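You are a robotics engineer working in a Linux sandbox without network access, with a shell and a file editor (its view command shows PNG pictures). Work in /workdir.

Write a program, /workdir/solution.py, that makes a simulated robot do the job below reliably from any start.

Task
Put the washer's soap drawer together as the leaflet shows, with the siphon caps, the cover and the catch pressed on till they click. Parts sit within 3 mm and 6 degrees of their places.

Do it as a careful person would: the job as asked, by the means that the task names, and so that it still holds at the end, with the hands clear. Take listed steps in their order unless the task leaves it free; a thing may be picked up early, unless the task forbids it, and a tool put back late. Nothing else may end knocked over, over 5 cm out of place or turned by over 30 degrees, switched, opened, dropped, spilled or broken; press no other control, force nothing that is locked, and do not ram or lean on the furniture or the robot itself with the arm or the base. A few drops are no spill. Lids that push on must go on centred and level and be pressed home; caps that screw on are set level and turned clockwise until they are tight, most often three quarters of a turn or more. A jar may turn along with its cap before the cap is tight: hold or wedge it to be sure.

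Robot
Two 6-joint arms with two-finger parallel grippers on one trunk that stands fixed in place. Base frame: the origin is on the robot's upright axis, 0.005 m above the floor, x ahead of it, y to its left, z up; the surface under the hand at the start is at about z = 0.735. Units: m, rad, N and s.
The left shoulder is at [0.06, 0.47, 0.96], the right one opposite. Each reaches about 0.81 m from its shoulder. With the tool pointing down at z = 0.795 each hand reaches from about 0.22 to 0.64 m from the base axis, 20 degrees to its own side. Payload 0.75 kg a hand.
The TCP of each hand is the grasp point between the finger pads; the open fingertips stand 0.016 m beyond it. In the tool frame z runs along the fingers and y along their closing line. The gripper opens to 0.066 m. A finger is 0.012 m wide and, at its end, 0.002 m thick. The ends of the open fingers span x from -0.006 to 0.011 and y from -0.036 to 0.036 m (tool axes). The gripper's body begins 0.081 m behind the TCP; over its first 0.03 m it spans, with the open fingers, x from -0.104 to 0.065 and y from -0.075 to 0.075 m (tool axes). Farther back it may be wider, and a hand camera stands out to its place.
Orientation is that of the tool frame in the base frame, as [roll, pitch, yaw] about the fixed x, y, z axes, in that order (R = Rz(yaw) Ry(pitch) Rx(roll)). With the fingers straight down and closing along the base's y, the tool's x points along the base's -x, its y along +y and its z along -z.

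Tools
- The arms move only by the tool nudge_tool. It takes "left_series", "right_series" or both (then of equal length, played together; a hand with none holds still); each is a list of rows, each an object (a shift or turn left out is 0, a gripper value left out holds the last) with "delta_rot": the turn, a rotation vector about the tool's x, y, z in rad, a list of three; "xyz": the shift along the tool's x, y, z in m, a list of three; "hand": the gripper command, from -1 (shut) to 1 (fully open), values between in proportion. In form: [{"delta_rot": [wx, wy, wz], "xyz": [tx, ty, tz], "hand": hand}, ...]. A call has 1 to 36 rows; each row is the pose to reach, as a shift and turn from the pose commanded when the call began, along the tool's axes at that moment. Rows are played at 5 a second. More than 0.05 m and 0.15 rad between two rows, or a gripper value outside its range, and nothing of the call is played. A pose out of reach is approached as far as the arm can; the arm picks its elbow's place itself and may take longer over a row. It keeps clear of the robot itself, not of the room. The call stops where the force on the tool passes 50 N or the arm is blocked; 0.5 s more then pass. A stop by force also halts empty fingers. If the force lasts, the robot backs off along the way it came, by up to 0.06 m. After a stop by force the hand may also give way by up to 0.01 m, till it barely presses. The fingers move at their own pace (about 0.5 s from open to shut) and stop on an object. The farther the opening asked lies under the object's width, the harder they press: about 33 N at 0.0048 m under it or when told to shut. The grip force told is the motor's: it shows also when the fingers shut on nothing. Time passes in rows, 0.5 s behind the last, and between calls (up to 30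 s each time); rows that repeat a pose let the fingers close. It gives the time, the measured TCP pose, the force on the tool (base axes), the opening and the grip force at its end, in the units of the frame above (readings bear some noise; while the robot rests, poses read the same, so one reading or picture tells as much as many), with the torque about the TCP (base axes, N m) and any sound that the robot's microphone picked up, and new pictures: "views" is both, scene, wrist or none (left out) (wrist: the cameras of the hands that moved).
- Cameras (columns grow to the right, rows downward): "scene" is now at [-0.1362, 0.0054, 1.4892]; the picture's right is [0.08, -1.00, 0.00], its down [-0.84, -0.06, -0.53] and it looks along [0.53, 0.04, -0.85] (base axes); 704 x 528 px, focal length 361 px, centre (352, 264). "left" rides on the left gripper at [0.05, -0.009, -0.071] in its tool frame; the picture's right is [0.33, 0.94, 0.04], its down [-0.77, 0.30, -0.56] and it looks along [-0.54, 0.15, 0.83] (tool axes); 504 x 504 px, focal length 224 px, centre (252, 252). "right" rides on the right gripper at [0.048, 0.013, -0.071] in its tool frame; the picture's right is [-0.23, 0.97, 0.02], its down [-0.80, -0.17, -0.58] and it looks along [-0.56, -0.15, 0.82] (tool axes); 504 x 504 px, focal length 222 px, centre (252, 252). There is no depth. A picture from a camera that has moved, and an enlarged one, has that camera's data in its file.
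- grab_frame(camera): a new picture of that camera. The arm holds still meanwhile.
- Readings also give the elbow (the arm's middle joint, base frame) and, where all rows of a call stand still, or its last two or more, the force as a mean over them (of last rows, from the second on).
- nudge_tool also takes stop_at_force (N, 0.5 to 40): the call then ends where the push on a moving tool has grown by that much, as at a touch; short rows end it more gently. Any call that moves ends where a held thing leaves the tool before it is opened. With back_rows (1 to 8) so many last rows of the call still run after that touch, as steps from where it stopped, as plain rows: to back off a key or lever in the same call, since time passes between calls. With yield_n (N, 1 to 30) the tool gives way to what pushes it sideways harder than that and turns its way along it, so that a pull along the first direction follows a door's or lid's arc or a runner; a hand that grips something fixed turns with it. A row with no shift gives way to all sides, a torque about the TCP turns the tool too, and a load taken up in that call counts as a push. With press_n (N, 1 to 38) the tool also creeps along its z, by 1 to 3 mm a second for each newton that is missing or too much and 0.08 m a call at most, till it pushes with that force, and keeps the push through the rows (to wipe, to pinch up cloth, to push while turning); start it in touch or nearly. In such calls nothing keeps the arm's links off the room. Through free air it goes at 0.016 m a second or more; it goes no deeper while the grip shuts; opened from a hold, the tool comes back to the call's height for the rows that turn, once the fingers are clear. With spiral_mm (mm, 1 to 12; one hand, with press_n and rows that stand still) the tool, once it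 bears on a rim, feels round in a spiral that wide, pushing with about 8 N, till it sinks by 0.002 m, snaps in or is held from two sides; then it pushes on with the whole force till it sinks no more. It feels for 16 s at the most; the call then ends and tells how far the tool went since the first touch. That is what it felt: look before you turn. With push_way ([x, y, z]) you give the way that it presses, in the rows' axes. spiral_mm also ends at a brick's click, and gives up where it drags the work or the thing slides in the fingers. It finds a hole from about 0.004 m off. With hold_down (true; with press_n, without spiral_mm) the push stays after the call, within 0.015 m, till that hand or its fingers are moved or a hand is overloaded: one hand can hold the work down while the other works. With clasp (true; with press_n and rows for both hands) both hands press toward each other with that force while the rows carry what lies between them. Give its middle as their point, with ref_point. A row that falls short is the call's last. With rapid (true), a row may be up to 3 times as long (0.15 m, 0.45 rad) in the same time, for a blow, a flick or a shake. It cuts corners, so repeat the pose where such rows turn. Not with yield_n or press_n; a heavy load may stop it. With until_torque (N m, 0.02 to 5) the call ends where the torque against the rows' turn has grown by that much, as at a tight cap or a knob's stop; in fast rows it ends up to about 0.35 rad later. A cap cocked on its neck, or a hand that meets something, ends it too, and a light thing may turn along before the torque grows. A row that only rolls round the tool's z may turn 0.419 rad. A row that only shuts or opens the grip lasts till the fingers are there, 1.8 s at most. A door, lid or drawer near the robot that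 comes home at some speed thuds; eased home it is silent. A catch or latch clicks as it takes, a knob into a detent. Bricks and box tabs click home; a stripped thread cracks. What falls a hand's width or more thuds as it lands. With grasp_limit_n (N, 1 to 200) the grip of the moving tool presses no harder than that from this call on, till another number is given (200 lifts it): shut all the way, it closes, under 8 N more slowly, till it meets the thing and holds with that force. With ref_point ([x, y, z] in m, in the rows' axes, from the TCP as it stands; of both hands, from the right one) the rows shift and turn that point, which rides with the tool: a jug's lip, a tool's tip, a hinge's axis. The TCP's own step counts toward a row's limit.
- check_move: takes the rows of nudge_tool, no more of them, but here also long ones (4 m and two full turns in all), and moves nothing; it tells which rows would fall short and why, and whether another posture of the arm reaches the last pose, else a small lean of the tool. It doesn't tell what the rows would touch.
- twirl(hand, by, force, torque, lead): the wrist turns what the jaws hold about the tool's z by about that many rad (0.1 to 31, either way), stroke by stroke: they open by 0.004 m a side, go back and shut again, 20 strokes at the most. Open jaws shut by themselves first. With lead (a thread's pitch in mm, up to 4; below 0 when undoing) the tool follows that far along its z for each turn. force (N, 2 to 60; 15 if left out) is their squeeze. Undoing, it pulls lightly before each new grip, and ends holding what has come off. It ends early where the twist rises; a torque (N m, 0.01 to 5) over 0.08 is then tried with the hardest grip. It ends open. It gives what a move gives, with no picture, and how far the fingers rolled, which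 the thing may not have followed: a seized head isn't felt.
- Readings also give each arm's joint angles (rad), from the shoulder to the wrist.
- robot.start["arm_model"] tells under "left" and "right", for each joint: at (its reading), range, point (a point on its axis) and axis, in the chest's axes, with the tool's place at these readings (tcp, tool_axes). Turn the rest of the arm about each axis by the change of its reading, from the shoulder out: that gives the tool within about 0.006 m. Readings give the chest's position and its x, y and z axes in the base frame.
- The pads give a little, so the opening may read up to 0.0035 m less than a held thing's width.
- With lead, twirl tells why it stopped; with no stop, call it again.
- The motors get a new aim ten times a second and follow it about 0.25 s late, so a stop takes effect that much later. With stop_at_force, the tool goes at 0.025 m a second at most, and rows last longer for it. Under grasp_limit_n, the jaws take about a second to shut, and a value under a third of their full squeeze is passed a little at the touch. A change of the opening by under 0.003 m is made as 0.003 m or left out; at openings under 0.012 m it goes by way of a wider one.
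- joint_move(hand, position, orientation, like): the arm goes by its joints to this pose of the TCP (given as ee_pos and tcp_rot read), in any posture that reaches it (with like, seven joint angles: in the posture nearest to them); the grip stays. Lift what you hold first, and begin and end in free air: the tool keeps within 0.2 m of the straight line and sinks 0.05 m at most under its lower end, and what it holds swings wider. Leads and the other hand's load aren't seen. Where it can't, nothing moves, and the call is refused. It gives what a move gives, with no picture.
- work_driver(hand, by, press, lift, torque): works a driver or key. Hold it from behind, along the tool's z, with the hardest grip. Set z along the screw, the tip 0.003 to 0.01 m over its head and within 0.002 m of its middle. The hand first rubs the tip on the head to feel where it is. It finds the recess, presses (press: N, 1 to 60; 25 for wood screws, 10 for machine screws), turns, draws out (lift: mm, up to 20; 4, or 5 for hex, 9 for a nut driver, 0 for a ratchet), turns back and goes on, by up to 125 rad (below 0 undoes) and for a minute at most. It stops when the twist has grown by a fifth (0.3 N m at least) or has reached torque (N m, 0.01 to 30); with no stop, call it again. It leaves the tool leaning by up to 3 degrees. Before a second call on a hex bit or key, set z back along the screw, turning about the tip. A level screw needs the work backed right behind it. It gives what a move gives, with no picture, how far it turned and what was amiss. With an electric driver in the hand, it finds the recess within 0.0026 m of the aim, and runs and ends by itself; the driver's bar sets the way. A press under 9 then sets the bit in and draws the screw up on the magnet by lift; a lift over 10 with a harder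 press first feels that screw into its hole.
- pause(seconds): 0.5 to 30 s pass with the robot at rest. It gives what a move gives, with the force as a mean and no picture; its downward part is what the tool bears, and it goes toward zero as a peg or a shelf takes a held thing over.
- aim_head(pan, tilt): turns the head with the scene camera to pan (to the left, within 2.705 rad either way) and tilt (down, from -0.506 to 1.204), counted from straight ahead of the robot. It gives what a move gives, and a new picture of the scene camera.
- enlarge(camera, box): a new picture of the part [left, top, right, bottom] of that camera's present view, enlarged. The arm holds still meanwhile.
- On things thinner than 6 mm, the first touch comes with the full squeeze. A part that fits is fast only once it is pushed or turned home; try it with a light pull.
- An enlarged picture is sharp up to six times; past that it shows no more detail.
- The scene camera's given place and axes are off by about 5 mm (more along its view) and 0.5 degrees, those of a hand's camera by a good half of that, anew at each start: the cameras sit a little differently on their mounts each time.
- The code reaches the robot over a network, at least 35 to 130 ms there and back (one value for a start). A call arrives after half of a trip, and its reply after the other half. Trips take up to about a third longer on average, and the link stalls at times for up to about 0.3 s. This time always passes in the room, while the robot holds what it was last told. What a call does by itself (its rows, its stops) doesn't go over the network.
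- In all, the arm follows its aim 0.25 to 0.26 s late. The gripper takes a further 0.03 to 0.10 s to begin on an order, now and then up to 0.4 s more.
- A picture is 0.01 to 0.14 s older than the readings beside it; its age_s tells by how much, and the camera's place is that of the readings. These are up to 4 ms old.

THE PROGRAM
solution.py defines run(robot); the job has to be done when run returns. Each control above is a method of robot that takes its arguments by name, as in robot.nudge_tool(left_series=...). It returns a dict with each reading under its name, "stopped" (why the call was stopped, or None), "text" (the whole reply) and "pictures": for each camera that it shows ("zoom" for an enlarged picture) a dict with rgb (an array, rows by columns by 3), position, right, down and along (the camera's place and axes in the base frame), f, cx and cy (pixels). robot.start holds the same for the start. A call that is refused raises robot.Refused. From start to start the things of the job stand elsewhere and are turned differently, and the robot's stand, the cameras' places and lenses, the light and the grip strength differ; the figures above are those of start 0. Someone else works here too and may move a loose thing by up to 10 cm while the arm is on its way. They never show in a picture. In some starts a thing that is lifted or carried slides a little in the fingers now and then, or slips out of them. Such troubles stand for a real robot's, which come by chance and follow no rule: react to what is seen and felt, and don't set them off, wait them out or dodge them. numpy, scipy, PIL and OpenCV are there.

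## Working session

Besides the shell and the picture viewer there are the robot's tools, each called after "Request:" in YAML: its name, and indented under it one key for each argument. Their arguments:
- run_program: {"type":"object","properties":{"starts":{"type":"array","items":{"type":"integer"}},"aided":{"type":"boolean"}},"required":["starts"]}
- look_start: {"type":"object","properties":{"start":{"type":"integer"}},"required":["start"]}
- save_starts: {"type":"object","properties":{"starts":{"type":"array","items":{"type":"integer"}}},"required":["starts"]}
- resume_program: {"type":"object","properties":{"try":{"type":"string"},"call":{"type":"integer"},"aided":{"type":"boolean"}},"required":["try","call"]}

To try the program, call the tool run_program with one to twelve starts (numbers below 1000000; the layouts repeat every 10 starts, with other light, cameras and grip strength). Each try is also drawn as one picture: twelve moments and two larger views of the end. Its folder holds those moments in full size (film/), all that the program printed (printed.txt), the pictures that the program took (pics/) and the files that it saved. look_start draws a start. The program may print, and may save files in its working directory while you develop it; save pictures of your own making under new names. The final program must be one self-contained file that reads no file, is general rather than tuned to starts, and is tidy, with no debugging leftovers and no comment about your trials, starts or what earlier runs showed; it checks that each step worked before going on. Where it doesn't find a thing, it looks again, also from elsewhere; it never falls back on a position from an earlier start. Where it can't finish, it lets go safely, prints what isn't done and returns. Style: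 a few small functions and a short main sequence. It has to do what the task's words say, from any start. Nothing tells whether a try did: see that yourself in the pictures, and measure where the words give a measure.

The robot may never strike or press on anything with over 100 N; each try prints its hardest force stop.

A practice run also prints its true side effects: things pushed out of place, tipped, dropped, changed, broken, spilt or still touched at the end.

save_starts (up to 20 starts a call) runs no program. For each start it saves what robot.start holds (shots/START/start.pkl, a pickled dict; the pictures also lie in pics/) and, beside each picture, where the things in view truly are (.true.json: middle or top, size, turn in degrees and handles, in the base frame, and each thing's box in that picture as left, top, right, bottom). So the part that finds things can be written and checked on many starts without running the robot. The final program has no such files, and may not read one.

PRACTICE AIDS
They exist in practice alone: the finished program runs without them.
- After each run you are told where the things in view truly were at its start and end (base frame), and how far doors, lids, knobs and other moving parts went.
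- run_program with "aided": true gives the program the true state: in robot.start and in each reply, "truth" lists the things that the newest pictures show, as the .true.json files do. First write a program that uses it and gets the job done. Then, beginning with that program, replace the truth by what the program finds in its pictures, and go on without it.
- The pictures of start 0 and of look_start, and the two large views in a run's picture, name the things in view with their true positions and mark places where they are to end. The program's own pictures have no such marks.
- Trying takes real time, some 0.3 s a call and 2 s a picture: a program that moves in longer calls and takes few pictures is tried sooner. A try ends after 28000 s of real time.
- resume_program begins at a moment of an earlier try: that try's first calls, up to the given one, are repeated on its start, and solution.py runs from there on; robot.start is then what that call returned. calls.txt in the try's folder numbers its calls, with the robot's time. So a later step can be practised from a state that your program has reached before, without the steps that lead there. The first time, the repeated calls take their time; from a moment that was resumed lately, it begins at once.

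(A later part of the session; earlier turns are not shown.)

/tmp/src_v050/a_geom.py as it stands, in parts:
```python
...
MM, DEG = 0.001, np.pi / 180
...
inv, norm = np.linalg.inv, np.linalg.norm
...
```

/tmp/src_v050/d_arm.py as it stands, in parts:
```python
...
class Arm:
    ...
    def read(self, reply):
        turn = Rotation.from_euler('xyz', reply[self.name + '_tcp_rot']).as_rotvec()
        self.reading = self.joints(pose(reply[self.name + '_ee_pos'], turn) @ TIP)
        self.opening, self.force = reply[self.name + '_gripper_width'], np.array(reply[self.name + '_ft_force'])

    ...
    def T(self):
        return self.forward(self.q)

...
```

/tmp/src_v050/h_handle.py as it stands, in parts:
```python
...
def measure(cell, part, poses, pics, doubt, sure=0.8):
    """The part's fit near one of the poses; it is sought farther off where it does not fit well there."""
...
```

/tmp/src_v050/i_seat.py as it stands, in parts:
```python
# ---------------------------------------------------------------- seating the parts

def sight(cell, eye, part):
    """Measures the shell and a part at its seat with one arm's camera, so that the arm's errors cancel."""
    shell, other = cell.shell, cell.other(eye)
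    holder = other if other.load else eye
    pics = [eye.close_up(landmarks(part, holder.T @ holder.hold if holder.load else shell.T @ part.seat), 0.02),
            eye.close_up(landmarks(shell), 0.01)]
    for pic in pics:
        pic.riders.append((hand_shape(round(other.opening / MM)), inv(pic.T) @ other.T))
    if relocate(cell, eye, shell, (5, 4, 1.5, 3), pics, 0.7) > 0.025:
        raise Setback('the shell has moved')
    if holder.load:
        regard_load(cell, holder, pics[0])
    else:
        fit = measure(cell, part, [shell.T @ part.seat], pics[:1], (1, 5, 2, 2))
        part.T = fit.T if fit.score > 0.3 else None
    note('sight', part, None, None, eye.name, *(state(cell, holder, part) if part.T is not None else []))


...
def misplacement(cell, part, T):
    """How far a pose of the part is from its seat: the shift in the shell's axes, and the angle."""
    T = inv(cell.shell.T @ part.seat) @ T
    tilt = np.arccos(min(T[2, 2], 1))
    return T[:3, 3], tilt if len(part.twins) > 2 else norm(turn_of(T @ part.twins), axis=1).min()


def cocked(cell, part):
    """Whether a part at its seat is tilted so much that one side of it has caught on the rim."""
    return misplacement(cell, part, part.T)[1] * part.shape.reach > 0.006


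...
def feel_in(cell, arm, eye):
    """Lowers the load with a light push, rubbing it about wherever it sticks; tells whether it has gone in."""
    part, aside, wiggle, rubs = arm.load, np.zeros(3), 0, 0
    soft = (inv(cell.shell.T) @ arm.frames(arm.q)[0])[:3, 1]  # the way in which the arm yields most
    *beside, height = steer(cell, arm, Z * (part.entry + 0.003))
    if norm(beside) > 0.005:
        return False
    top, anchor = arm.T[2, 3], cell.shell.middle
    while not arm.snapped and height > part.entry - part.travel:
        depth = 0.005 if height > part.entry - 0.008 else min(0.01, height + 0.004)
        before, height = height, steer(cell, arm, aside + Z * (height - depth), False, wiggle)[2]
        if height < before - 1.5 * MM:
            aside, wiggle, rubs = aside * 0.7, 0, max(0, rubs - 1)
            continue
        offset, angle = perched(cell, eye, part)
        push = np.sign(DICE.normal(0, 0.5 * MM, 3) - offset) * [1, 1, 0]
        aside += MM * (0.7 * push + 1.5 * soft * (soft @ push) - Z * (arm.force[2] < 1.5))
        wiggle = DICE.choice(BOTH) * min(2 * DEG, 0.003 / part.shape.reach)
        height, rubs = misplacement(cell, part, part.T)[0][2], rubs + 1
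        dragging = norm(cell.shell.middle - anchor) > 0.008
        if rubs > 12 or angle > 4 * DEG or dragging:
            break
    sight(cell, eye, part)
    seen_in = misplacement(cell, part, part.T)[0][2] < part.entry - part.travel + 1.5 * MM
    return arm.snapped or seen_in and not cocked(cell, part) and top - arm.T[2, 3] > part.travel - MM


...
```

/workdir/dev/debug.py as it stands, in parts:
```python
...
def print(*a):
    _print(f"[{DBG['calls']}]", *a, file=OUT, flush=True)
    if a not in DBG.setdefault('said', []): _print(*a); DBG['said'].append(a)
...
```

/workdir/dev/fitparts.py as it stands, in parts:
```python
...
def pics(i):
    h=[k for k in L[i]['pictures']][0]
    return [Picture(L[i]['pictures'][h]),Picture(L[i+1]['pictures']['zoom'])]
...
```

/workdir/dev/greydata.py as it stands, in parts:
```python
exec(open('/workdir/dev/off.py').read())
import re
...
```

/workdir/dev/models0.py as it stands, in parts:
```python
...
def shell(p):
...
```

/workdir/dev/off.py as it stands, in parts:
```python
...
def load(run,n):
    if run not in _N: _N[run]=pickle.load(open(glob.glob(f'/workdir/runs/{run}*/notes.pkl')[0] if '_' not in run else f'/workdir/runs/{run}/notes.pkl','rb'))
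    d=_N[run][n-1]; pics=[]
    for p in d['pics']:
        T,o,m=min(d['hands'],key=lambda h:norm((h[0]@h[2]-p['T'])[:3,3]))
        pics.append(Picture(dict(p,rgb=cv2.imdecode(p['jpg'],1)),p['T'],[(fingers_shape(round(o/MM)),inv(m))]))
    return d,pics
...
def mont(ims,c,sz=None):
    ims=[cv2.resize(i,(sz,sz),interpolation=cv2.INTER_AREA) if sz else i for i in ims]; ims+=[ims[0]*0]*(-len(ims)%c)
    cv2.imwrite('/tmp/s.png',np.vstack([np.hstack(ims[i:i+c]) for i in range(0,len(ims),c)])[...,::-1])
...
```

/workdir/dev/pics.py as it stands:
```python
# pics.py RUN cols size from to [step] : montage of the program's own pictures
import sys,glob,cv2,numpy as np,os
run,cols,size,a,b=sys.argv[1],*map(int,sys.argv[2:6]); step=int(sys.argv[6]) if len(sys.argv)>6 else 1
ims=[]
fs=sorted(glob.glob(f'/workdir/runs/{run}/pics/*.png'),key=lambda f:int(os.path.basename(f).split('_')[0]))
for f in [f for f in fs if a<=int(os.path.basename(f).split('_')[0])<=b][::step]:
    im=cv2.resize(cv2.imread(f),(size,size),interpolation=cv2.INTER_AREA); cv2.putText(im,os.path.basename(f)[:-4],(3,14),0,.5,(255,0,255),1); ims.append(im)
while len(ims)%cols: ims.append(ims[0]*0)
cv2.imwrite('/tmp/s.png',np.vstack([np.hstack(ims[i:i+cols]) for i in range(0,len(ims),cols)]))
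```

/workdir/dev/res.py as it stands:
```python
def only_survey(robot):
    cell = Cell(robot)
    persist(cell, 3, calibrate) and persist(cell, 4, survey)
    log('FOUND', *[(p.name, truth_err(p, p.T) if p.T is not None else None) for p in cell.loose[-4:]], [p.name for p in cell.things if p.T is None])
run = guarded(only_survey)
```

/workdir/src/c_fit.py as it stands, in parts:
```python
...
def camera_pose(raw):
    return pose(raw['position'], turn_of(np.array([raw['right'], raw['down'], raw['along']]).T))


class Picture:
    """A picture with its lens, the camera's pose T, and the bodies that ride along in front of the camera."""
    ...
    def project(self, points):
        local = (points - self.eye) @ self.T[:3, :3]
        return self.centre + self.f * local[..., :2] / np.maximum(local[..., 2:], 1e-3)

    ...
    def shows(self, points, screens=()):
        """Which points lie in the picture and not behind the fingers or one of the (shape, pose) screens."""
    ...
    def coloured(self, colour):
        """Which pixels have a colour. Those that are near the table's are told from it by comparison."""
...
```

Request:
run_program:
  starts: [5520,5521,5522,5523,5524,5525,5526,5527,5528,5529,5530,5533]

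```text
start 5520: the program ran to its end; ended at 901 s after 492 calls; force stops 0; side effects: none; picture: runs/053_start5520/film.png
truly, at the start (base frame, m): soap drawer shell middle [0.507, 0.119, 0.765], turned 96.0 degrees; liquid gate middle [0.471, -0.077, 0.779], turned 112.0 degrees; powder comb middle [0.505, -0.063, 0.779], turned 121.0 degrees; drawer front middle [0.575, 0.392, 0.774], turned -178.0 degrees; siphon cap middle [0.616, -0.295, 0.746], turned -67.0 degrees; siphon cap middle [0.703, -0.254, 0.745], turned -35.0 degrees; softener cover middle [0.507, 0.27, 0.748], turned -92.0 degrees; drawer catch middle [0.611, -0.035, 0.741], turned 48.0 degrees; slotted board middle [0.511, -0.102, 0.748], turned -68.0 degrees
truly, at the end (base frame, m): soap drawer shell middle [0.328, 0.043, 0.765], turned 156.0 degrees; liquid gate middle [0.338, -0.014, 0.773], turned 156.0 degrees; powder comb middle [0.369, 0.058, 0.773], turned 156.0 degrees; drawer front middle [0.373, 0.145, 0.774], turned 157.0 degrees; siphon cap middle [0.274, 0.014, 0.763], turned -95.0 degrees; siphon cap middle [0.314, 0.105, 0.763], turned -161.0 degrees; softener cover middle [0.294, 0.059, 0.798], turned 157.0 degrees; drawer catch middle [0.317, -0.064, 0.793], turned 155.0 degrees
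Setback: the catch is not where it was.
The soap drawer is assembled.

start 5521: the program ran to its end; ended at 1188 s after 682 calls; force stops 0; side effects: none; picture: runs/053_start5521/film.png
truly, at the start (base frame, m): soap drawer shell middle [0.475, -0.082, 0.766], turned 92.0 degrees; liquid gate middle [0.444, -0.232, 0.782], turned 91.0 degrees; powder comb middle [0.47, -0.257, 0.782], turned 85.0 degrees; drawer front middle [0.577, 0.315, 0.777], turned 89.0 degrees; siphon cap middle [0.49, -0.452, 0.745], turned 95.0 degrees; siphon cap middle [0.663, -0.324, 0.745], turned 46.0 degrees; softener cover middle [0.474, 0.117, 0.747], turned -111.0 degrees; drawer catch middle [0.578, -0.259, 0.741], turned -49.0 degrees; slotted board middle [0.46, -0.296, 0.747], turned -90.0 degrees
truly, at the end (base frame, m): soap drawer shell middle [0.377, -0.03, 0.766], turned 115.0 degrees; liquid gate middle [0.344, -0.084, 0.776], turned 114.0 degrees; powder comb middle [0.422, -0.048, 0.776], turned 115.0 degrees; drawer front middle [0.489, 0.02, 0.777], turned 115.0 degrees; siphon cap middle [0.312, -0.015, 0.764], turned 38.0 degrees; softener cover middle [0.362, 0.008, 0.803], turned -65.0 degrees; drawer catch middle [0.291, -0.11, 0.797], turned -65.0 degrees; slotted board middle [0.46, -0.297, 0.747], turned -90.0 degrees
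Setback: the right arm stopped: stopped in row 19 (right hand): the held thing left the tool; the commanded pose is now the measured one.
Setback: the front cap does not lie as planned.
Setback: the catch is not where it was.
The soap drawer is assembled.

start 5522: the program ran to its end; ended at 1083 s after 568 calls; force stops 0; side effects: none; picture: runs/053_start5522/film.png
truly, at the start (base frame, m): soap drawer shell middle [0.482, -0.026, 0.774], turned 94.0 degrees; liquid gate middle [0.409, -0.236, 0.79], turned 85.0 degrees; powder comb middle [0.469, -0.249, 0.79], turned 89.0 degrees; drawer front middle [0.67, 0.178, 0.785], turned -97.0 degrees; siphon cap middle [0.615, -0.356, 0.752], turned -98.0 degrees; siphon cap middle [0.511, -0.321, 0.761], turned 88.0 degrees; softener cover middle [0.406, 0.126, 0.755], turned 95.0 degrees; drawer catch middle [0.644, -0.123, 0.748], turned -175.0 degrees; slotted board middle [0.455, -0.291, 0.755], turned -93.0 degrees
truly, at the end (base frame, m): soap drawer shell middle [0.348, -0.058, 0.774], turned 93.0 degrees; liquid gate middle [0.296, -0.097, 0.784], turned 93.0 degrees; powder comb middle [0.385, -0.092, 0.784], turned -87.0 degrees; drawer front middle [0.474, -0.051, 0.785], turned 93.0 degrees; siphon cap middle [0.292, -0.018, 0.772], turned -85.0 degrees; softener cover middle [0.347, -0.015, 0.812], turned 93.0 degrees; drawer catch middle [0.235, -0.101, 0.805], turned 92.0 degrees; slotted board middle [0.455, -0.291, 0.755], turned -93.0 degrees
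The soap drawer is assembled.

start 5523: the program ran to its end; ended at 929 s after 511 calls; force stops 0; side effects: none; picture: runs/053_start5523/film.png
truly, at the start (base frame, m): soap drawer shell middle [0.419, 0.102, 0.766], turned -81.0 degrees; liquid gate middle [0.459, -0.048, 0.782], turned 109.0 degrees; powder comb middle [0.418, -0.072, 0.782], turned 96.0 degrees; drawer front middle [0.597, 0.518, 0.776], turned 18.0 degrees; siphon cap middle [0.721, -0.207, 0.745], turned -52.0 degrees; siphon cap middle [0.42, -0.27, 0.744], turned -138.0 degrees; softener cover middle [0.661, 0.262, 0.747], turned 73.0 degrees; drawer catch middle [0.533, -0.277, 0.74], turned 113.0 degrees; slotted board middle [0.454, -0.111, 0.747], turned -84.0 degrees
truly, at the end (base frame, m): soap drawer shell middle [0.416, 0.1, 0.766], turned -80.0 degrees; liquid gate middle [0.463, 0.145, 0.775], turned 100.0 degrees; powder comb middle [0.378, 0.13, 0.775], turned 100.0 degrees; drawer front middle [0.294, 0.079, 0.776], turned -81.0 degrees; siphon cap middle [0.367, 0.049, 0.764], turned -115.0 degrees; softener cover middle [0.422, 0.059, 0.803], turned 100.0 degrees; drawer catch middle [0.522, 0.155, 0.797], turned -80.0 degrees
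The soap drawer is assembled.

start 5524: the program ran to its end; ended at 1035 s after 587 calls; force stops 0; side effects: none; picture: runs/053_start5524/film.png
truly, at the start (base frame, m): soap drawer shell middle [0.421, 0.024, 0.778], turned 88.0 degrees; liquid gate middle [0.431, -0.17, 0.793], turned 108.0 degrees; powder comb middle [0.471, -0.147, 0.793], turned 115.0 degrees; drawer front middle [0.602, 0.305, 0.788], turned 108.0 degrees; siphon cap middle [0.408, -0.263, 0.762], turned -92.0 degrees; siphon cap middle [0.427, -0.067, 0.757], turned -109.0 degrees; softener cover middle [0.457, 0.323, 0.76], turned -30.0 degrees; drawer catch middle [0.607, -0.111, 0.753], turned 102.0 degrees; slotted board middle [0.46, -0.197, 0.76], turned -65.0 degrees
truly, at the end (base frame, m): soap drawer shell middle [0.351, 0.083, 0.778], turned 149.0 degrees; liquid gate middle [0.354, 0.022, 0.787], turned 149.0 degrees; powder comb middle [0.398, 0.093, 0.787], turned 149.0 degrees; drawer front middle [0.413, 0.185, 0.788], turned 149.0 degrees; siphon cap middle [0.345, 0.151, 0.776], turned -72.0 degrees; softener cover middle [0.318, 0.105, 0.814], turned 149.0 degrees; drawer catch middle [0.324, -0.028, 0.808], turned -32.0 degrees; slotted board middle [0.459, -0.197, 0.76], turned -65.0 degrees
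The soap drawer is assembled.

start 5525: the program ran to its end; ended at 1143 s after 632 calls; force stops 0; side effects: none; picture: runs/053_start5525/film.png
truly, at the start (base frame, m): soap drawer shell middle [0.5, -0.073, 0.772], turned 68.0 degrees; liquid gate middle [0.338, -0.315, 0.786], turned -85.0 degrees; powder comb middle [0.414, -0.303, 0.786], turned 96.0 degrees; drawer front middle [0.528, 0.296, 0.782], turned 83.0 degrees; siphon cap middle [0.595, -0.258, 0.754], turned 12.0 degrees; siphon cap middle [0.592, -0.411, 0.754], turned -31.0 degrees; softener cover middle [0.565, 0.096, 0.756], turned -108.0 degrees; slotted board middle [0.39, -0.343, 0.756], turned -84.0 degrees
truly, at the end (base frame, m): soap drawer shell middle [0.357, -0.057, 0.772], turned 158.0 degrees; liquid gate middle [0.37, -0.113, 0.781], turned -22.0 degrees; powder comb middle [0.397, -0.041, 0.781], turned -22.0 degrees; drawer front middle [0.398, 0.044, 0.782], turned 159.0 degrees; siphon cap middle [0.341, 0.003, 0.771], turned 163.0 degrees; softener cover middle [0.323, -0.042, 0.805], turned 158.0 degrees; drawer catch middle [0.349, -0.162, 0.8], turned -22.0 degrees; slotted board middle [0.39, -0.342, 0.756], turned -84.0 degrees
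Setback: the cover is not where it was.
Setback: the catch does not lie as planned.
Setback: the shell is not where it was.
The soap drawer is assembled.

start 5526: the program ran to its end; ended at 1074 s after 586 calls; force stops 0; side effects: none; picture: runs/053_start5526/film.png
truly, at the start (base frame, m): soap drawer shell middle [0.486, -0.012, 0.762], turned -1.0 degrees; liquid gate middle [0.456, -0.308, 0.777], turned 98.0 degrees; powder comb middle [0.494, -0.285, 0.777], turned 87.0 degrees; drawer front middle [0.665, 0.259, 0.772], turned 77.0 degrees; siphon cap middle [0.38, -0.332, 0.743], turned -124.0 degrees; siphon cap middle [0.59, -0.285, 0.743], turned -142.0 degrees; softener cover middle [0.49, 0.295, 0.745], turned 138.0 degrees; drawer catch middle [0.502, -0.447, 0.738], turned -171.0 degrees; slotted board middle [0.5, -0.325, 0.745], turned -83.0 degrees
truly, at the end (base frame, m): soap drawer shell middle [0.351, -0.07, 0.762], turned 29.0 degrees; liquid gate middle [0.299, -0.044, 0.771], turned -151.0 degrees; powder comb middle [0.337, -0.112, 0.771], turned -151.0 degrees; drawer front middle [0.406, -0.169, 0.772], turned 29.0 degrees; siphon cap middle [0.409, -0.097, 0.76], turned -42.0 degrees; siphon cap middle [0.36, -0.009, 0.76], turned -165.0 degrees; softener cover middle [0.385, -0.053, 0.796], turned 29.0 degrees; drawer catch middle [0.272, 0.004, 0.79], turned 29.0 degrees; slotted board middle [0.5, -0.325, 0.745], turned -83.0 degrees
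The soap drawer is assembled.

start 5527: the program ran to its end; ended at 3597 s after 2070 calls; force stops 0; side effects: none; picture: runs/053_start5527/film.png
truly, at the start (base frame, m): soap drawer shell middle [0.549, -0.011, 0.781], turned 69.0 degrees; liquid gate middle [0.544, -0.208, 0.796], turned 44.0 degrees; powder comb middle [0.58, -0.234, 0.796], turned 33.0 degrees; drawer front middle [0.464, 0.357, 0.791], turned 150.0 degrees; siphon cap middle [0.583, -0.379, 0.76], turned 87.0 degrees; siphon cap middle [0.655, -0.179, 0.76], turned 31.0 degrees; softener cover middle [0.401, 0.153, 0.762], turned 93.0 degrees; drawer catch middle [0.599, 0.19, 0.755], turned 114.0 degrees; slotted board middle [0.536, -0.259, 0.762], turned -136.0 degrees
truly, at the end (base frame, m): soap drawer shell middle [0.327, -0.027, 0.781], turned 98.0 degrees; liquid gate middle [0.28, -0.069, 0.79], turned -82.0 degrees; powder comb middle [0.365, -0.058, 0.79], turned 98.0 degrees; drawer front middle [0.464, 0.357, 0.791], turned 150.0 degrees; siphon cap middle [0.377, 0.021, 0.779], turned -136.0 degrees; softener cover middle [0.323, 0.014, 0.817], turned 98.0 degrees; drawer catch middle [0.599, 0.19, 0.755], turned 114.0 degrees; slotted board middle [0.536, -0.259, 0.762], turned -136.0 degrees
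Setback: the catch is not to be seen.
Setback: the catch is not to be seen.
Setback: the catch is not to be seen.
Setback: the catch is not to be seen.
Setback: the catch is not to be seen.
Setback: the catch is not to be seen.
Setback: the catch is not to be seen.
Setback: the catch is not to be seen.
Setback: the catch is not to be seen.
Setback: the catch is not to be seen.
Setback: the catch is not to be seen.
Setback: the catch is not to be seen.
Setback: the catch is not to be seen.
Setback: the catch is not to be seen.
Setback: the catch is not to be seen.
Setback: the catch is not to be seen.
Setback: the catch is not to be seen.
Setback: the catch is not to be seen.
Not done: catch, front.

start 5528: the program ran to its end; ended at 4427 s after 2084 calls; force stops 0; side effects: none; picture: runs/053_start5528/film.png
truly, at the start (base frame, m): soap drawer shell middle [0.548, 0.033, 0.771], turned 95.0 degrees; liquid gate middle [0.484, -0.208, 0.786], turned 101.0 degrees; powder comb middle [0.523, -0.202, 0.786], turned 99.0 degrees; drawer front middle [0.432, 0.297, 0.781], turned 15.0 degrees; siphon cap middle [0.578, -0.094, 0.749], turned 63.0 degrees; siphon cap middle [0.419, -0.277, 0.749], turned 167.0 degrees; softener cover middle [0.522, 0.171, 0.751], turned -84.0 degrees; drawer catch middle [0.398, -0.222, 0.745], turned 129.0 degrees; slotted board middle [0.524, -0.244, 0.751], turned -79.0 degrees
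truly, at the end (base frame, m): soap drawer shell middle [0.528, 0.22, 0.771], turned 180.0 degrees; liquid gate middle [0.565, 0.166, 0.78], turned 180.0 degrees; powder comb middle [0.565, 0.253, 0.78], turned 180.0 degrees; drawer front middle [0.529, 0.343, 0.781], turned -180.0 degrees; siphon cap middle [0.487, 0.166, 0.768], turned -26.0 degrees; softener cover middle [0.487, 0.222, 0.808], turned 180.0 degrees; drawer catch middle [0.564, 0.106, 0.801], turned 180.0 degrees; slotted board middle [0.523, -0.244, 0.751], turned -79.0 degrees
Setback: the shell is not where it was.
Setback: the left arm stopped: stopped in row 11 (left hand): the arm was blocked; the commanded pose is now the measured one.
Setback: the shell is not to be seen.
Setback: the shell is not to be seen.
Setback: the shell is not to be seen.
Setback: the shell is not to be seen.
Setback: the shell is not to be seen.
Setback: the shell is not to be seen.
Setback: the shell is not to be seen.
Setback: the shell is not to be seen.
Setback: the shell is not to be seen.
Setback: the shell is not to be seen.
Setback: the shell is not to be seen.
Setback: the shell is not to be seen.
Setback: the shell is not to be seen.
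Setback: the shell is not to be seen.
Setback: the shell is not to be seen.
Setback: the shell is not to be seen.
Not done: front.

start 5529: the program ran to its end; ended at 1121 s after 608 calls; force stops 0; side effects: none; picture: runs/053_start5529/film.png
truly, at the start (base frame, m): soap drawer shell middle [0.438, -0.07, 0.774], turned 91.0 degrees; liquid gate middle [0.544, -0.311, 0.789], turned 80.0 degrees; powder comb middle [0.606, -0.323, 0.789], turned 80.0 degrees; drawer front middle [0.624, 0.291, 0.784], turned 7.0 degrees; siphon cap middle [0.637, -0.163, 0.753], turned 23.0 degrees; siphon cap middle [0.421, -0.46, 0.753], turned -66.0 degrees; softener cover middle [0.444, 0.092, 0.755], turned -92.0 degrees; drawer catch middle [0.598, -0.022, 0.748], turned -81.0 degrees; slotted board middle [0.567, -0.358, 0.755], turned -100.0 degrees
truly, at the end (base frame, m): soap drawer shell middle [0.327, -0.075, 0.774], turned 92.0 degrees; liquid gate middle [0.276, -0.113, 0.783], turned -88.0 degrees; powder comb middle [0.362, -0.109, 0.783], turned 92.0 degrees; drawer front middle [0.45, -0.07, 0.784], turned 92.0 degrees; siphon cap middle [0.273, -0.036, 0.772], turned 102.0 degrees; softener cover middle [0.327, -0.034, 0.81], turned -88.0 degrees; drawer catch middle [0.217, -0.115, 0.804], turned -88.0 degrees; slotted board middle [0.566, -0.358, 0.755], turned -100.0 degrees
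Setback: the right arm stopped: stopped in row 5 (right hand): the held thing left the tool; the commanded pose is now the measured one.
Setback: the gate does not lie as planned.
Setback: the catch does not lie as planned.
Setback: the catch is not where it was.
The soap drawer is assembled.

start 5530: the program ran to its end; ended at 896 s after 507 calls; force stops 0; side effects: none; picture: runs/053_start5530/film.png
truly, at the start (base frame, m): soap drawer shell middle [0.507, 0.119, 0.765], turned 96.0 degrees; liquid gate middle [0.471, -0.077, 0.779], turned 112.0 degrees; powder comb middle [0.505, -0.063, 0.779], turned 121.0 degrees; drawer front middle [0.575, 0.392, 0.774], turned -178.0 degrees; siphon cap middle [0.62, -0.295, 0.746], turned -66.0 degrees; siphon cap middle [0.706, -0.255, 0.746], turned -41.0 degrees; softener cover middle [0.507, 0.27, 0.748], turned -92.0 degrees; drawer catch middle [0.611, -0.035, 0.741], turned 48.0 degrees; slotted board middle [0.511, -0.102, 0.748], turned -68.0 degrees
truly, at the end (base frame, m): soap drawer shell middle [0.324, 0.053, 0.765], turned 157.0 degrees; liquid gate middle [0.335, -0.004, 0.773], turned 157.0 degrees; powder comb middle [0.366, 0.068, 0.773], turned 157.0 degrees; drawer front middle [0.369, 0.155, 0.774], turned 157.0 degrees; softener cover middle [0.291, 0.069, 0.798], turned 157.0 degrees; drawer catch middle [0.314, -0.054, 0.793], turned 156.0 degrees
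The soap drawer is assembled.

start 5533: the program ran to its end; ended at 877 s after 495 calls; force stops 0; side effects: none; picture: runs/053_start5533/film.png
truly, at the start (base frame, m): soap drawer shell middle [0.419, 0.102, 0.766], turned -81.0 degrees; liquid gate middle [0.459, -0.048, 0.782], turned 109.0 degrees; powder comb middle [0.418, -0.072, 0.782], turned 96.0 degrees; drawer front middle [0.597, 0.518, 0.776], turned 18.0 degrees; siphon cap middle [0.722, -0.206, 0.745], turned -53.0 degrees; siphon cap middle [0.407, -0.283, 0.744], turned -126.0 degrees; softener cover middle [0.661, 0.262, 0.747], turned 73.0 degrees; drawer catch middle [0.533, -0.277, 0.74], turned 113.0 degrees; slotted board middle [0.454, -0.111, 0.747], turned -84.0 degrees
truly, at the end (base frame, m): soap drawer shell middle [0.421, 0.1, 0.766], turned -81.0 degrees; liquid gate middle [0.468, 0.144, 0.775], turned 99.0 degrees; powder comb middle [0.382, 0.129, 0.775], turned 99.0 degrees; drawer front middle [0.299, 0.079, 0.776], turned -81.0 degrees; softener cover middle [0.426, 0.058, 0.803], turned 99.0 degrees; drawer catch middle [0.527, 0.154, 0.797], turned -81.0 degrees
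The soap drawer is assembled.
```

```bash
cd /workdir && cat > /tmp/t.py <<'E'
exec(open('/workdir/dev/off.py').read())
import os,json
num=lambda f:int(os.path.basename(f).split('_')[0])
fs=[f for f in sorted(glob.glob('/workdir/runs/053_start5527/pics/*.png'),key=num) if 40<num(f)<220]
ims=[];ms=[];nz=nw=0
for f in fs:
    r=json.load(open(f[:-3]+'json')); r['rgb']=cv2.imread(f)[...,::-1].copy(); pic=Picture(r,camera_pose(r)); P=np.array([[.599,.19,.755]])
    if not pic.shows(P)[0]: continue
    z='zoom' in f
    if (nz if z else nw)>=(4 if z else 4): continue
    u=pic.project(P)[0]; h=int(.06*pic.f/norm(P-pic.eye)); sl=np.s_[max(0,int(u[1])-h):int(u[1])+h,max(0,int(u[0])-h):int(u[0])+h]
    if np.median(pic.rgb[sl])<35: continue
    nz+=z; nw+=not z
    im=cv2.resize(pic.rgb[sl],(190,190)); cv2.putText(im,os.path.basename(f)[:-4],(3,14),0,.5,(255,0,255),1); ims.append(im); ms.append(cv2.resize(np.uint8(np.dstack([pic.coloured('orange')[sl]]*3)*255),(190,190)))
    hsv=cv2.cvtColor(pic.smooth/256,cv2.COLOR_RGB2HSV)[sl].reshape(-1,3); g=hsv[:,1]*hsv[:,2]
    print(os.path.basename(f),'catch',np.median(hsv[g>=np.percentile(g,98.5)],axis=0),'table',np.median(hsv,axis=0))
mont(ims+ms,len(ims))
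E
python3 /tmp/t.py
```

```text
044_zoom.png catch [21.82  0.79  0.84] table [29.21  0.4   0.19]
057_right.png catch [29.3   0.76  0.84] table [37.8   0.71  0.35]
063_left.png catch [32.18  0.76  0.4 ] table [31.8   0.74  0.35]
067_right.png catch [31.09  0.75  0.85] table [38.02  0.72  0.36]
071_zoom.png catch [29.65  0.79  0.89] table [36.18  0.77  0.4 ]
083_zoom.png catch [28.76  0.79  0.92] table [36.46  0.76  0.42]
084_zoom.png catch [28.67  0.8   0.86] table [36.54  0.76  0.39]
104_left.png catch [27.28  0.77  0.91] table [32.12  0.78  0.38]
```

View /tmp/s.png

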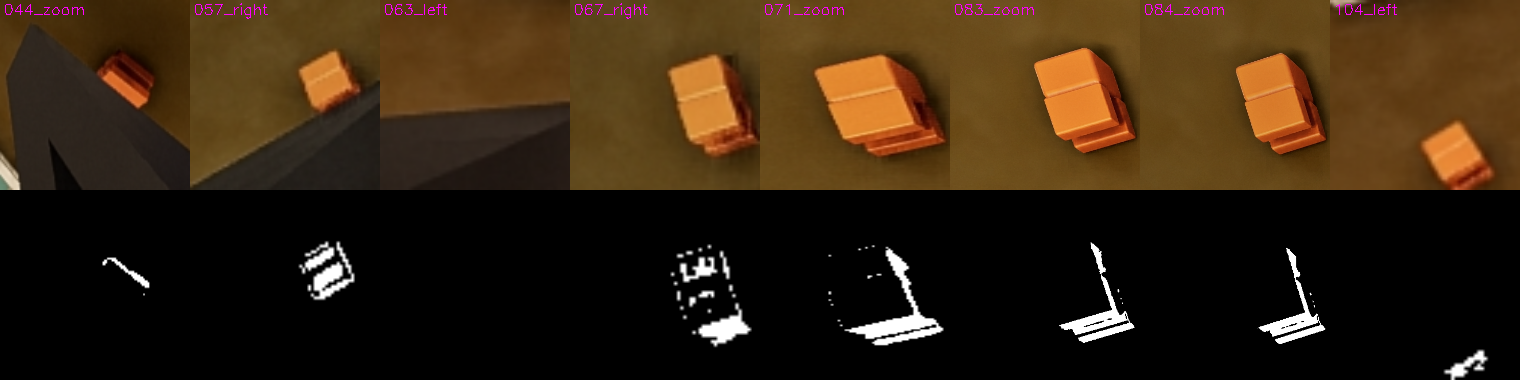

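```bash
cd /workdir && python3 - <<'E'
import glob,cv2,numpy as np,os,json
num=lambda f:int(os.path.basename(f).split('_')[0]); S=160
fs=sorted(glob.glob('/workdir/runs/053_start5528/pics/*.png'),key=num)
w=[num(f) for f in fs if 'zoom' not in f]; print(w[:40])
E
cat dev/coltest.py; python3 dev/pics.py 053_start5528 10 160 470 640 2
```

```text
[0, 0, 0, 4, 52, 58, 62, 81, 94, 102, 110, 586, 594, 600, 605, 610, 616, 622, 627, 633, 636, 641, 645, 648, 653, 656, 662, 665, 671, 676, 682, 689, 696, 700, 705, 709, 715, 719, 726, 729]
exec(open('/workdir/dev/off.py').read())
import json
NM={'soap drawer shell':'shell','softener cover':'cover','liquid gate':'gate','powder comb':'comb','drawer front':'front','drawer catch':'catch','slotted board':'board'}
R=collections.defaultdict(list); PP={}; FP=collections.defaultdict(list)
for s in range(100,180):
    st=pickle.load(open(f'shots/{s}/start.pkl','rb')); cell=Cell(FakeRobot(s))
    for arm in cell.arms:
        tr=json.load(open(f'shots/{s}/pics/000_{arm.name}.true.json'))['things']; pic=arm.lens()
        sc=[t for t in json.load(open(f'shots/{s}/pics/000_scene.true.json'))['things'] if 'shell' in t['name']][0]['size'][1]/.223
        P=PP.get(sc) or PP.setdefault(sc,parts(sc)); hsv=cv2.cvtColor(pic.smooth/256,cv2.COLOR_RGB2HSV); fing=cv2.dilate(pic.silhouette(pic.fingers),np.ones((15,15)))
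        g=pic.on_level(np.stack(np.meshgrid(np.arange(504),np.arange(504)),-1),.74); free=(fing==0)&(g[...,0]>.25)&(g[...,0]<.62)&(abs(g[...,1])<.45)
        for t in tr:
            if 'box' in t: b=np.clip(np.array(t['box'])+[-4,-4,4,4],0,504); free[b[1]:b[3],b[0]:b[2]]=False
        for c in ('wood','grey','white','orange'): FP[c].append((pic.coloured(c)[free].mean(),s))
        for t in tr:
            if t['name'] not in NM or 'box' not in t: continue
            p=P[NM[t['name']]]; b=np.array(t['box'])
            if b.min()<3 or b.max()>500: continue
            T=turned(Z,t['yaw']*DEG)@p.rests[0]; T=shifted(t['centre']-apply(T,p.shape.middle))@T
            u=pic.project(apply(T,p.shape.corners)); d=(b[:2]+b[2:])/2-(u.min(0)+u.max(0))/2
            c0=pic.centre.copy(); col=pic.coloured(p.colour); best=None
            for e in itertools.product((-3,0,3),repeat=2):
                pic.centre=c0+d+e; m0=cv2.erode(pic.silhouette([(p.shape,T)]),np.ones((3,3)))>0; m=m0&(fing==0); pic.centre=c0
                if m.sum()>60 and m.sum()>.7*m0.sum():
                    r=[col[m].mean(),*np.median(hsv[m],axis=0),s,arm.side,m.sum(),*b]
                    best=r if best is None or r[0]>best[0] else best
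            if best: R[p.name].append(best)
ims=[]
for c,v in FP.items(): print('FP',c,np.percentile(np.array(v)[:,0],[50,90,97,100]).round(3).tolist(),max(v)[1])
for k,v in R.items():
    v=np.array(v); v=v[v[:,0].argsort()]; print(k,len(v),v[:8,0],v[:4,4])
    for r in v[:4]:
        pic=Cell(FakeRobot(int(r[4]))).arms[int(r[5]>0)].lens(); x,y=(r[7:9]+r[9:])/2; h=int(max(r[9:]-r[7:9])*1.3)
        ims+=[cv2.getRectSubPix(i,(h,h),(x,y)) for i in (pic.rgb,np.dstack([pic.coloured(PP[sc][k].colour)*255]*3).astype(np.uint8))]
mont(ims,8,140)
```

View /tmp/s.png

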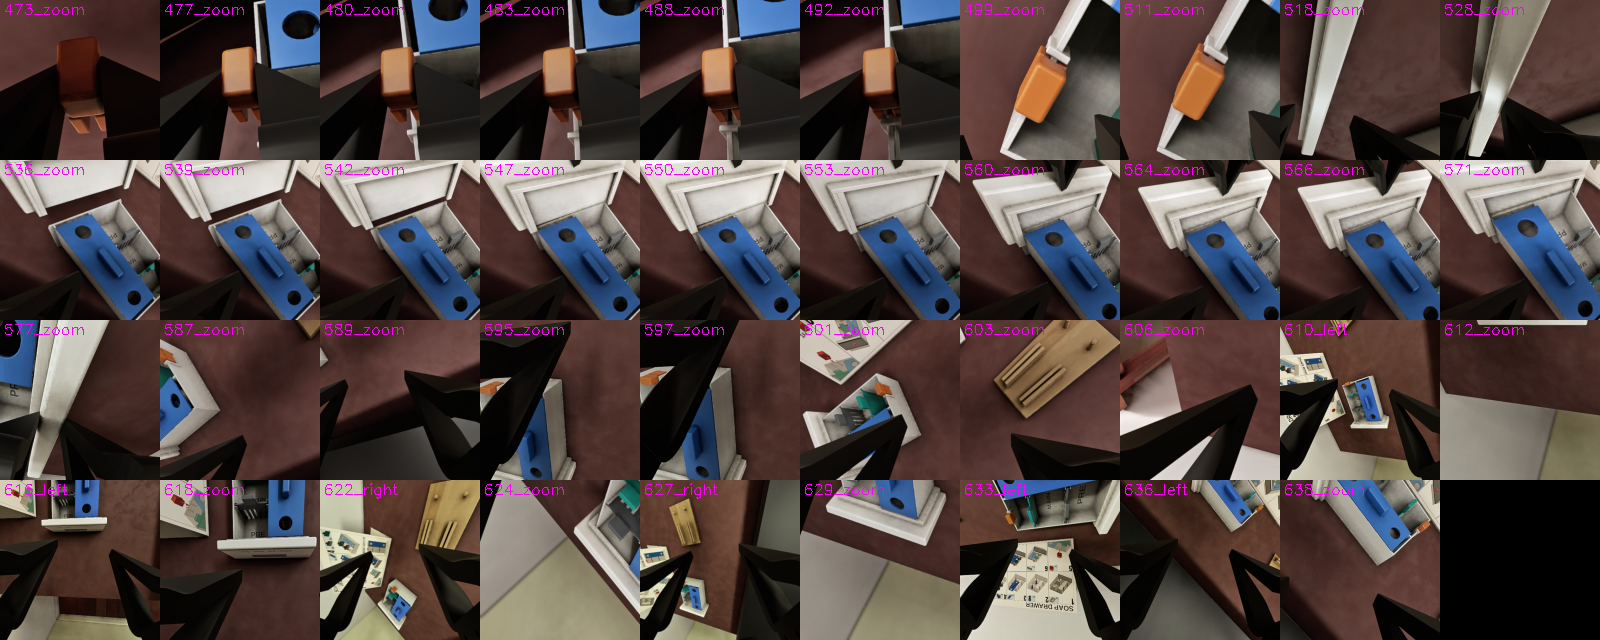

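```bash
cd /workdir && python3 - <<'E'
import glob,cv2,numpy as np,os,json
num=lambda f:int(os.path.basename(f).split('_')[0])
for f in sorted(glob.glob('/workdir/runs/053_start5528/pics/*.json'),key=num):
    if 560<=num(f)<=595: d=json.load(open(f)); print(os.path.basename(f)[:-5],(np.array(d['position'])*1000).round().tolist(),np.round(d['along'],2).tolist(),d['f'])
E
python3 dev/pics.py 053_start5528 5 280 564 587
```

```text
560_zoom [230.0, -51.0, 990.0] [0.29, -0.23, -0.93] 365.1
561_zoom [230.0, -51.0, 990.0] [0.29, -0.23, -0.93] 406.9
564_zoom [230.0, -51.0, 990.0] [0.29, -0.23, -0.93] 375.4
565_zoom [230.0, -51.0, 990.0] [0.29, -0.23, -0.93] 406.9
566_zoom [230.0, -51.0, 990.0] [0.29, -0.23, -0.93] 375.4
567_zoom [230.0, -51.0, 990.0] [0.29, -0.23, -0.93] 413.2
571_zoom [240.0, -56.0, 1005.0] [0.29, -0.2, -0.94] 355.4
572_zoom [240.0, -56.0, 1005.0] [0.29, -0.2, -0.94] 429.9
577_zoom [456.0, 322.0, 919.0] [0.78, 0.09, -0.62] 366.8
586_right [303.0, -112.0, 994.0] [-0.14, 0.32, -0.94] 211.5
587_zoom [303.0, -112.0, 994.0] [-0.14, 0.32, -0.94] 343.9
588_zoom [303.0, -112.0, 994.0] [-0.14, 0.32, -0.94] 392.0
589_zoom [303.0, -112.0, 994.0] [-0.14, 0.32, -0.94] 261.3
594_left [300.0, -12.0, 987.0] [0.18, 0.21, -0.96] 250.3
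595_zoom [300.0, -12.0, 987.0] [0.18, 0.21, -0.96] 391.8
```

View /tmp/s.png

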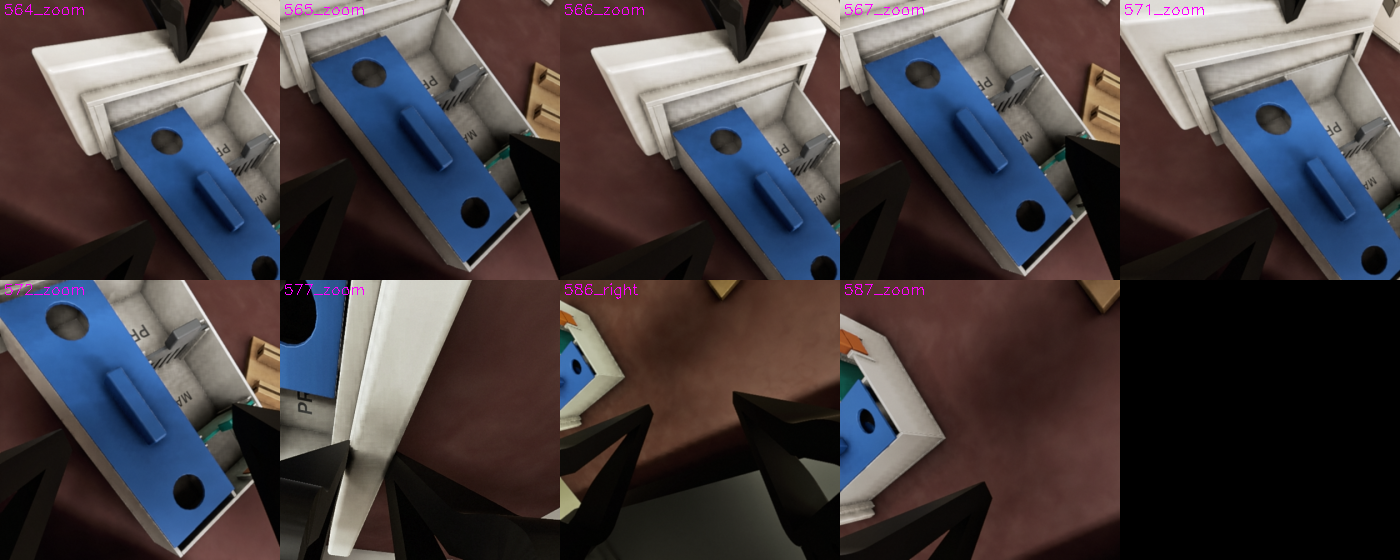

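```bash
cd /workdir && python3 - <<'E'
def sub(p,a,b):
    s=open(p).read(); assert s.count(a)==1,(p,a,s.count(a)); open(p,'w').write(s.replace(a,b))
p='src/i_seat.py'
sub(p,"""            aside, wiggle, rubs = aside * 0.7, 0, max(0, rubs - 1)
""","""            aside, wiggle, rubs, anchor = aside * 0.7, 0, max(0, rubs - 1), None
""") if 0 else None
sub(p,"""    seen_in = misplacement(cell, part, part.T)[0][2] < part.entry - part.travel + 1.5 * MM
    return arm.snapped or seen_in and not cocked(cell, part) and top - arm.T[2, 3] > part.travel - MM
""","""    depth = min(part.entry - misplacement(cell, part, part.T)[0][2] + 0.5 * MM, top - arm.T[2, 3])
    return arm.snapped or depth > GUIDED or depth > part.travel - MM and not cocked(cell, part)
""")
sub(p,"""# ---------------------------------------------------------------- seating the parts
""","""# ---------------------------------------------------------------- seating the parts

GUIDED = 0.022                                          # from this depth on, its guides lead a part home by themselves

""")
sub(p,"""        fit = measure(cell, part, [shell.T @ part.seat], pics[:1], (1, 5, 2, 2))
""","""        poses = [shell.T @ part.seat] + [part.T] * (part.T is not None)
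        fit = measure(cell, part, poses, pics[:1], (1, 5, 2, 2))
""")
E
sed -n '/^def feel_in/,/^def insert/p' src/i_seat.py; sh dev/mk.sh dev/res.py
```

```text
def feel_in(cell, arm, eye):
    """Lowers the load with a light push, rubbing it about wherever it sticks; tells whether it has gone in."""
    part, aside, wiggle, rubs = arm.load, np.zeros(3), 0, 0
    soft = (inv(cell.shell.T) @ arm.frames(arm.q)[0])[:3, 1]  # the way in which the arm yields most
    *beside, height = steer(cell, arm, Z * (part.entry + 0.003))
    if norm(beside) > 0.005:
        return False
    top, anchor = arm.T[2, 3], cell.shell.middle
    while not arm.snapped and height > part.entry - part.travel:
        depth = 0.005 if height > part.entry - 0.008 else min(0.01, height + 0.004)
        before, height = height, steer(cell, arm, aside + Z * (height - depth), False, wiggle)[2]
        if height < before - 1.5 * MM:
            aside, wiggle, rubs = aside * 0.7, 0, max(0, rubs - 1)
            continue
        offset, angle = perched(cell, eye, part)
        push = np.sign(DICE.normal(0, 0.5 * MM, 3) - offset) * [1, 1, 0]
        aside += MM * (0.7 * push + 1.5 * soft * (soft @ push) - Z * (arm.force[2] < 1.5))
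        wiggle = DICE.choice(BOTH) * min(2 * DEG, 0.003 / part.shape.reach)
        height, rubs = misplacement(cell, part, part.T)[0][2], rubs + 1
        dragging = norm(cell.shell.middle - anchor) > 0.008
        if rubs > 12 or angle > 4 * DEG or dragging:
            break
    sight(cell, eye, part)
    depth = min(part.entry - misplacement(cell, part, part.T)[0][2] + 0.5 * MM, top - arm.T[2, 3])
    return arm.snapped or depth > GUIDED or depth > part.travel - MM and not cocked(cell, part)


def insert(cell, arm):
built
```

Request:
run_program:
  starts: [5528]
  aided: true

```text
start 5528: the program ran to its end; ended at 183 s after 84 calls; force stops 0; side effects: none; picture: runs/054_start5528/film.png
truly, at the start (base frame, m): soap drawer shell middle [0.548, 0.033, 0.771], turned 95.0 degrees; liquid gate middle [0.484, -0.208, 0.786], turned 101.0 degrees; powder comb middle [0.523, -0.202, 0.786], turned 99.0 degrees; drawer front middle [0.432, 0.297, 0.781], turned 15.0 degrees; siphon cap middle [0.578, -0.094, 0.749], turned 63.0 degrees; siphon cap middle [0.419, -0.277, 0.749], turned 167.0 degrees; softener cover middle [0.522, 0.171, 0.751], turned -84.0 degrees; drawer catch middle [0.398, -0.222, 0.745], turned 129.0 degrees; slotted board middle [0.524, -0.244, 0.751], turned -79.0 degrees
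truly, at the end (base frame, m): soap drawer shell middle [0.548, 0.033, 0.771], turned 95.0 degrees; liquid gate middle [0.484, -0.208, 0.786], turned 101.0 degrees; powder comb middle [0.523, -0.202, 0.786], turned 99.0 degrees; drawer front middle [0.432, 0.297, 0.781], turned 15.0 degrees; siphon cap middle [0.578, -0.094, 0.749], turned 63.0 degrees; siphon cap middle [0.419, -0.277, 0.749], turned 167.0 degrees; softener cover middle [0.522, 0.171, 0.751], turned -84.0 degrees; drawer catch middle [0.398, -0.222, 0.745], turned 129.0 degrees; leaflet middle [0.806, 0.087, 0.868], turned -90.0 degrees; slotted board middle [0.524, -0.244, 0.751], turned -79.0 degrees
```

Request:
save_starts:
  starts: [5527,5528,3413,1206]

```text
shots/5527: start.pkl, pics/000_scene.true.json, pics/000_right.true.json, pics/000_left.true.json
shots/5528: start.pkl, pics/000_scene.true.json, pics/000_right.true.json, pics/000_left.true.json
shots/3413: start.pkl, pics/000_scene.true.json, pics/000_right.true.json, pics/000_left.true.json
shots/1206: start.pkl, pics/000_scene.true.json, pics/000_right.true.json, pics/000_left.true.json
```

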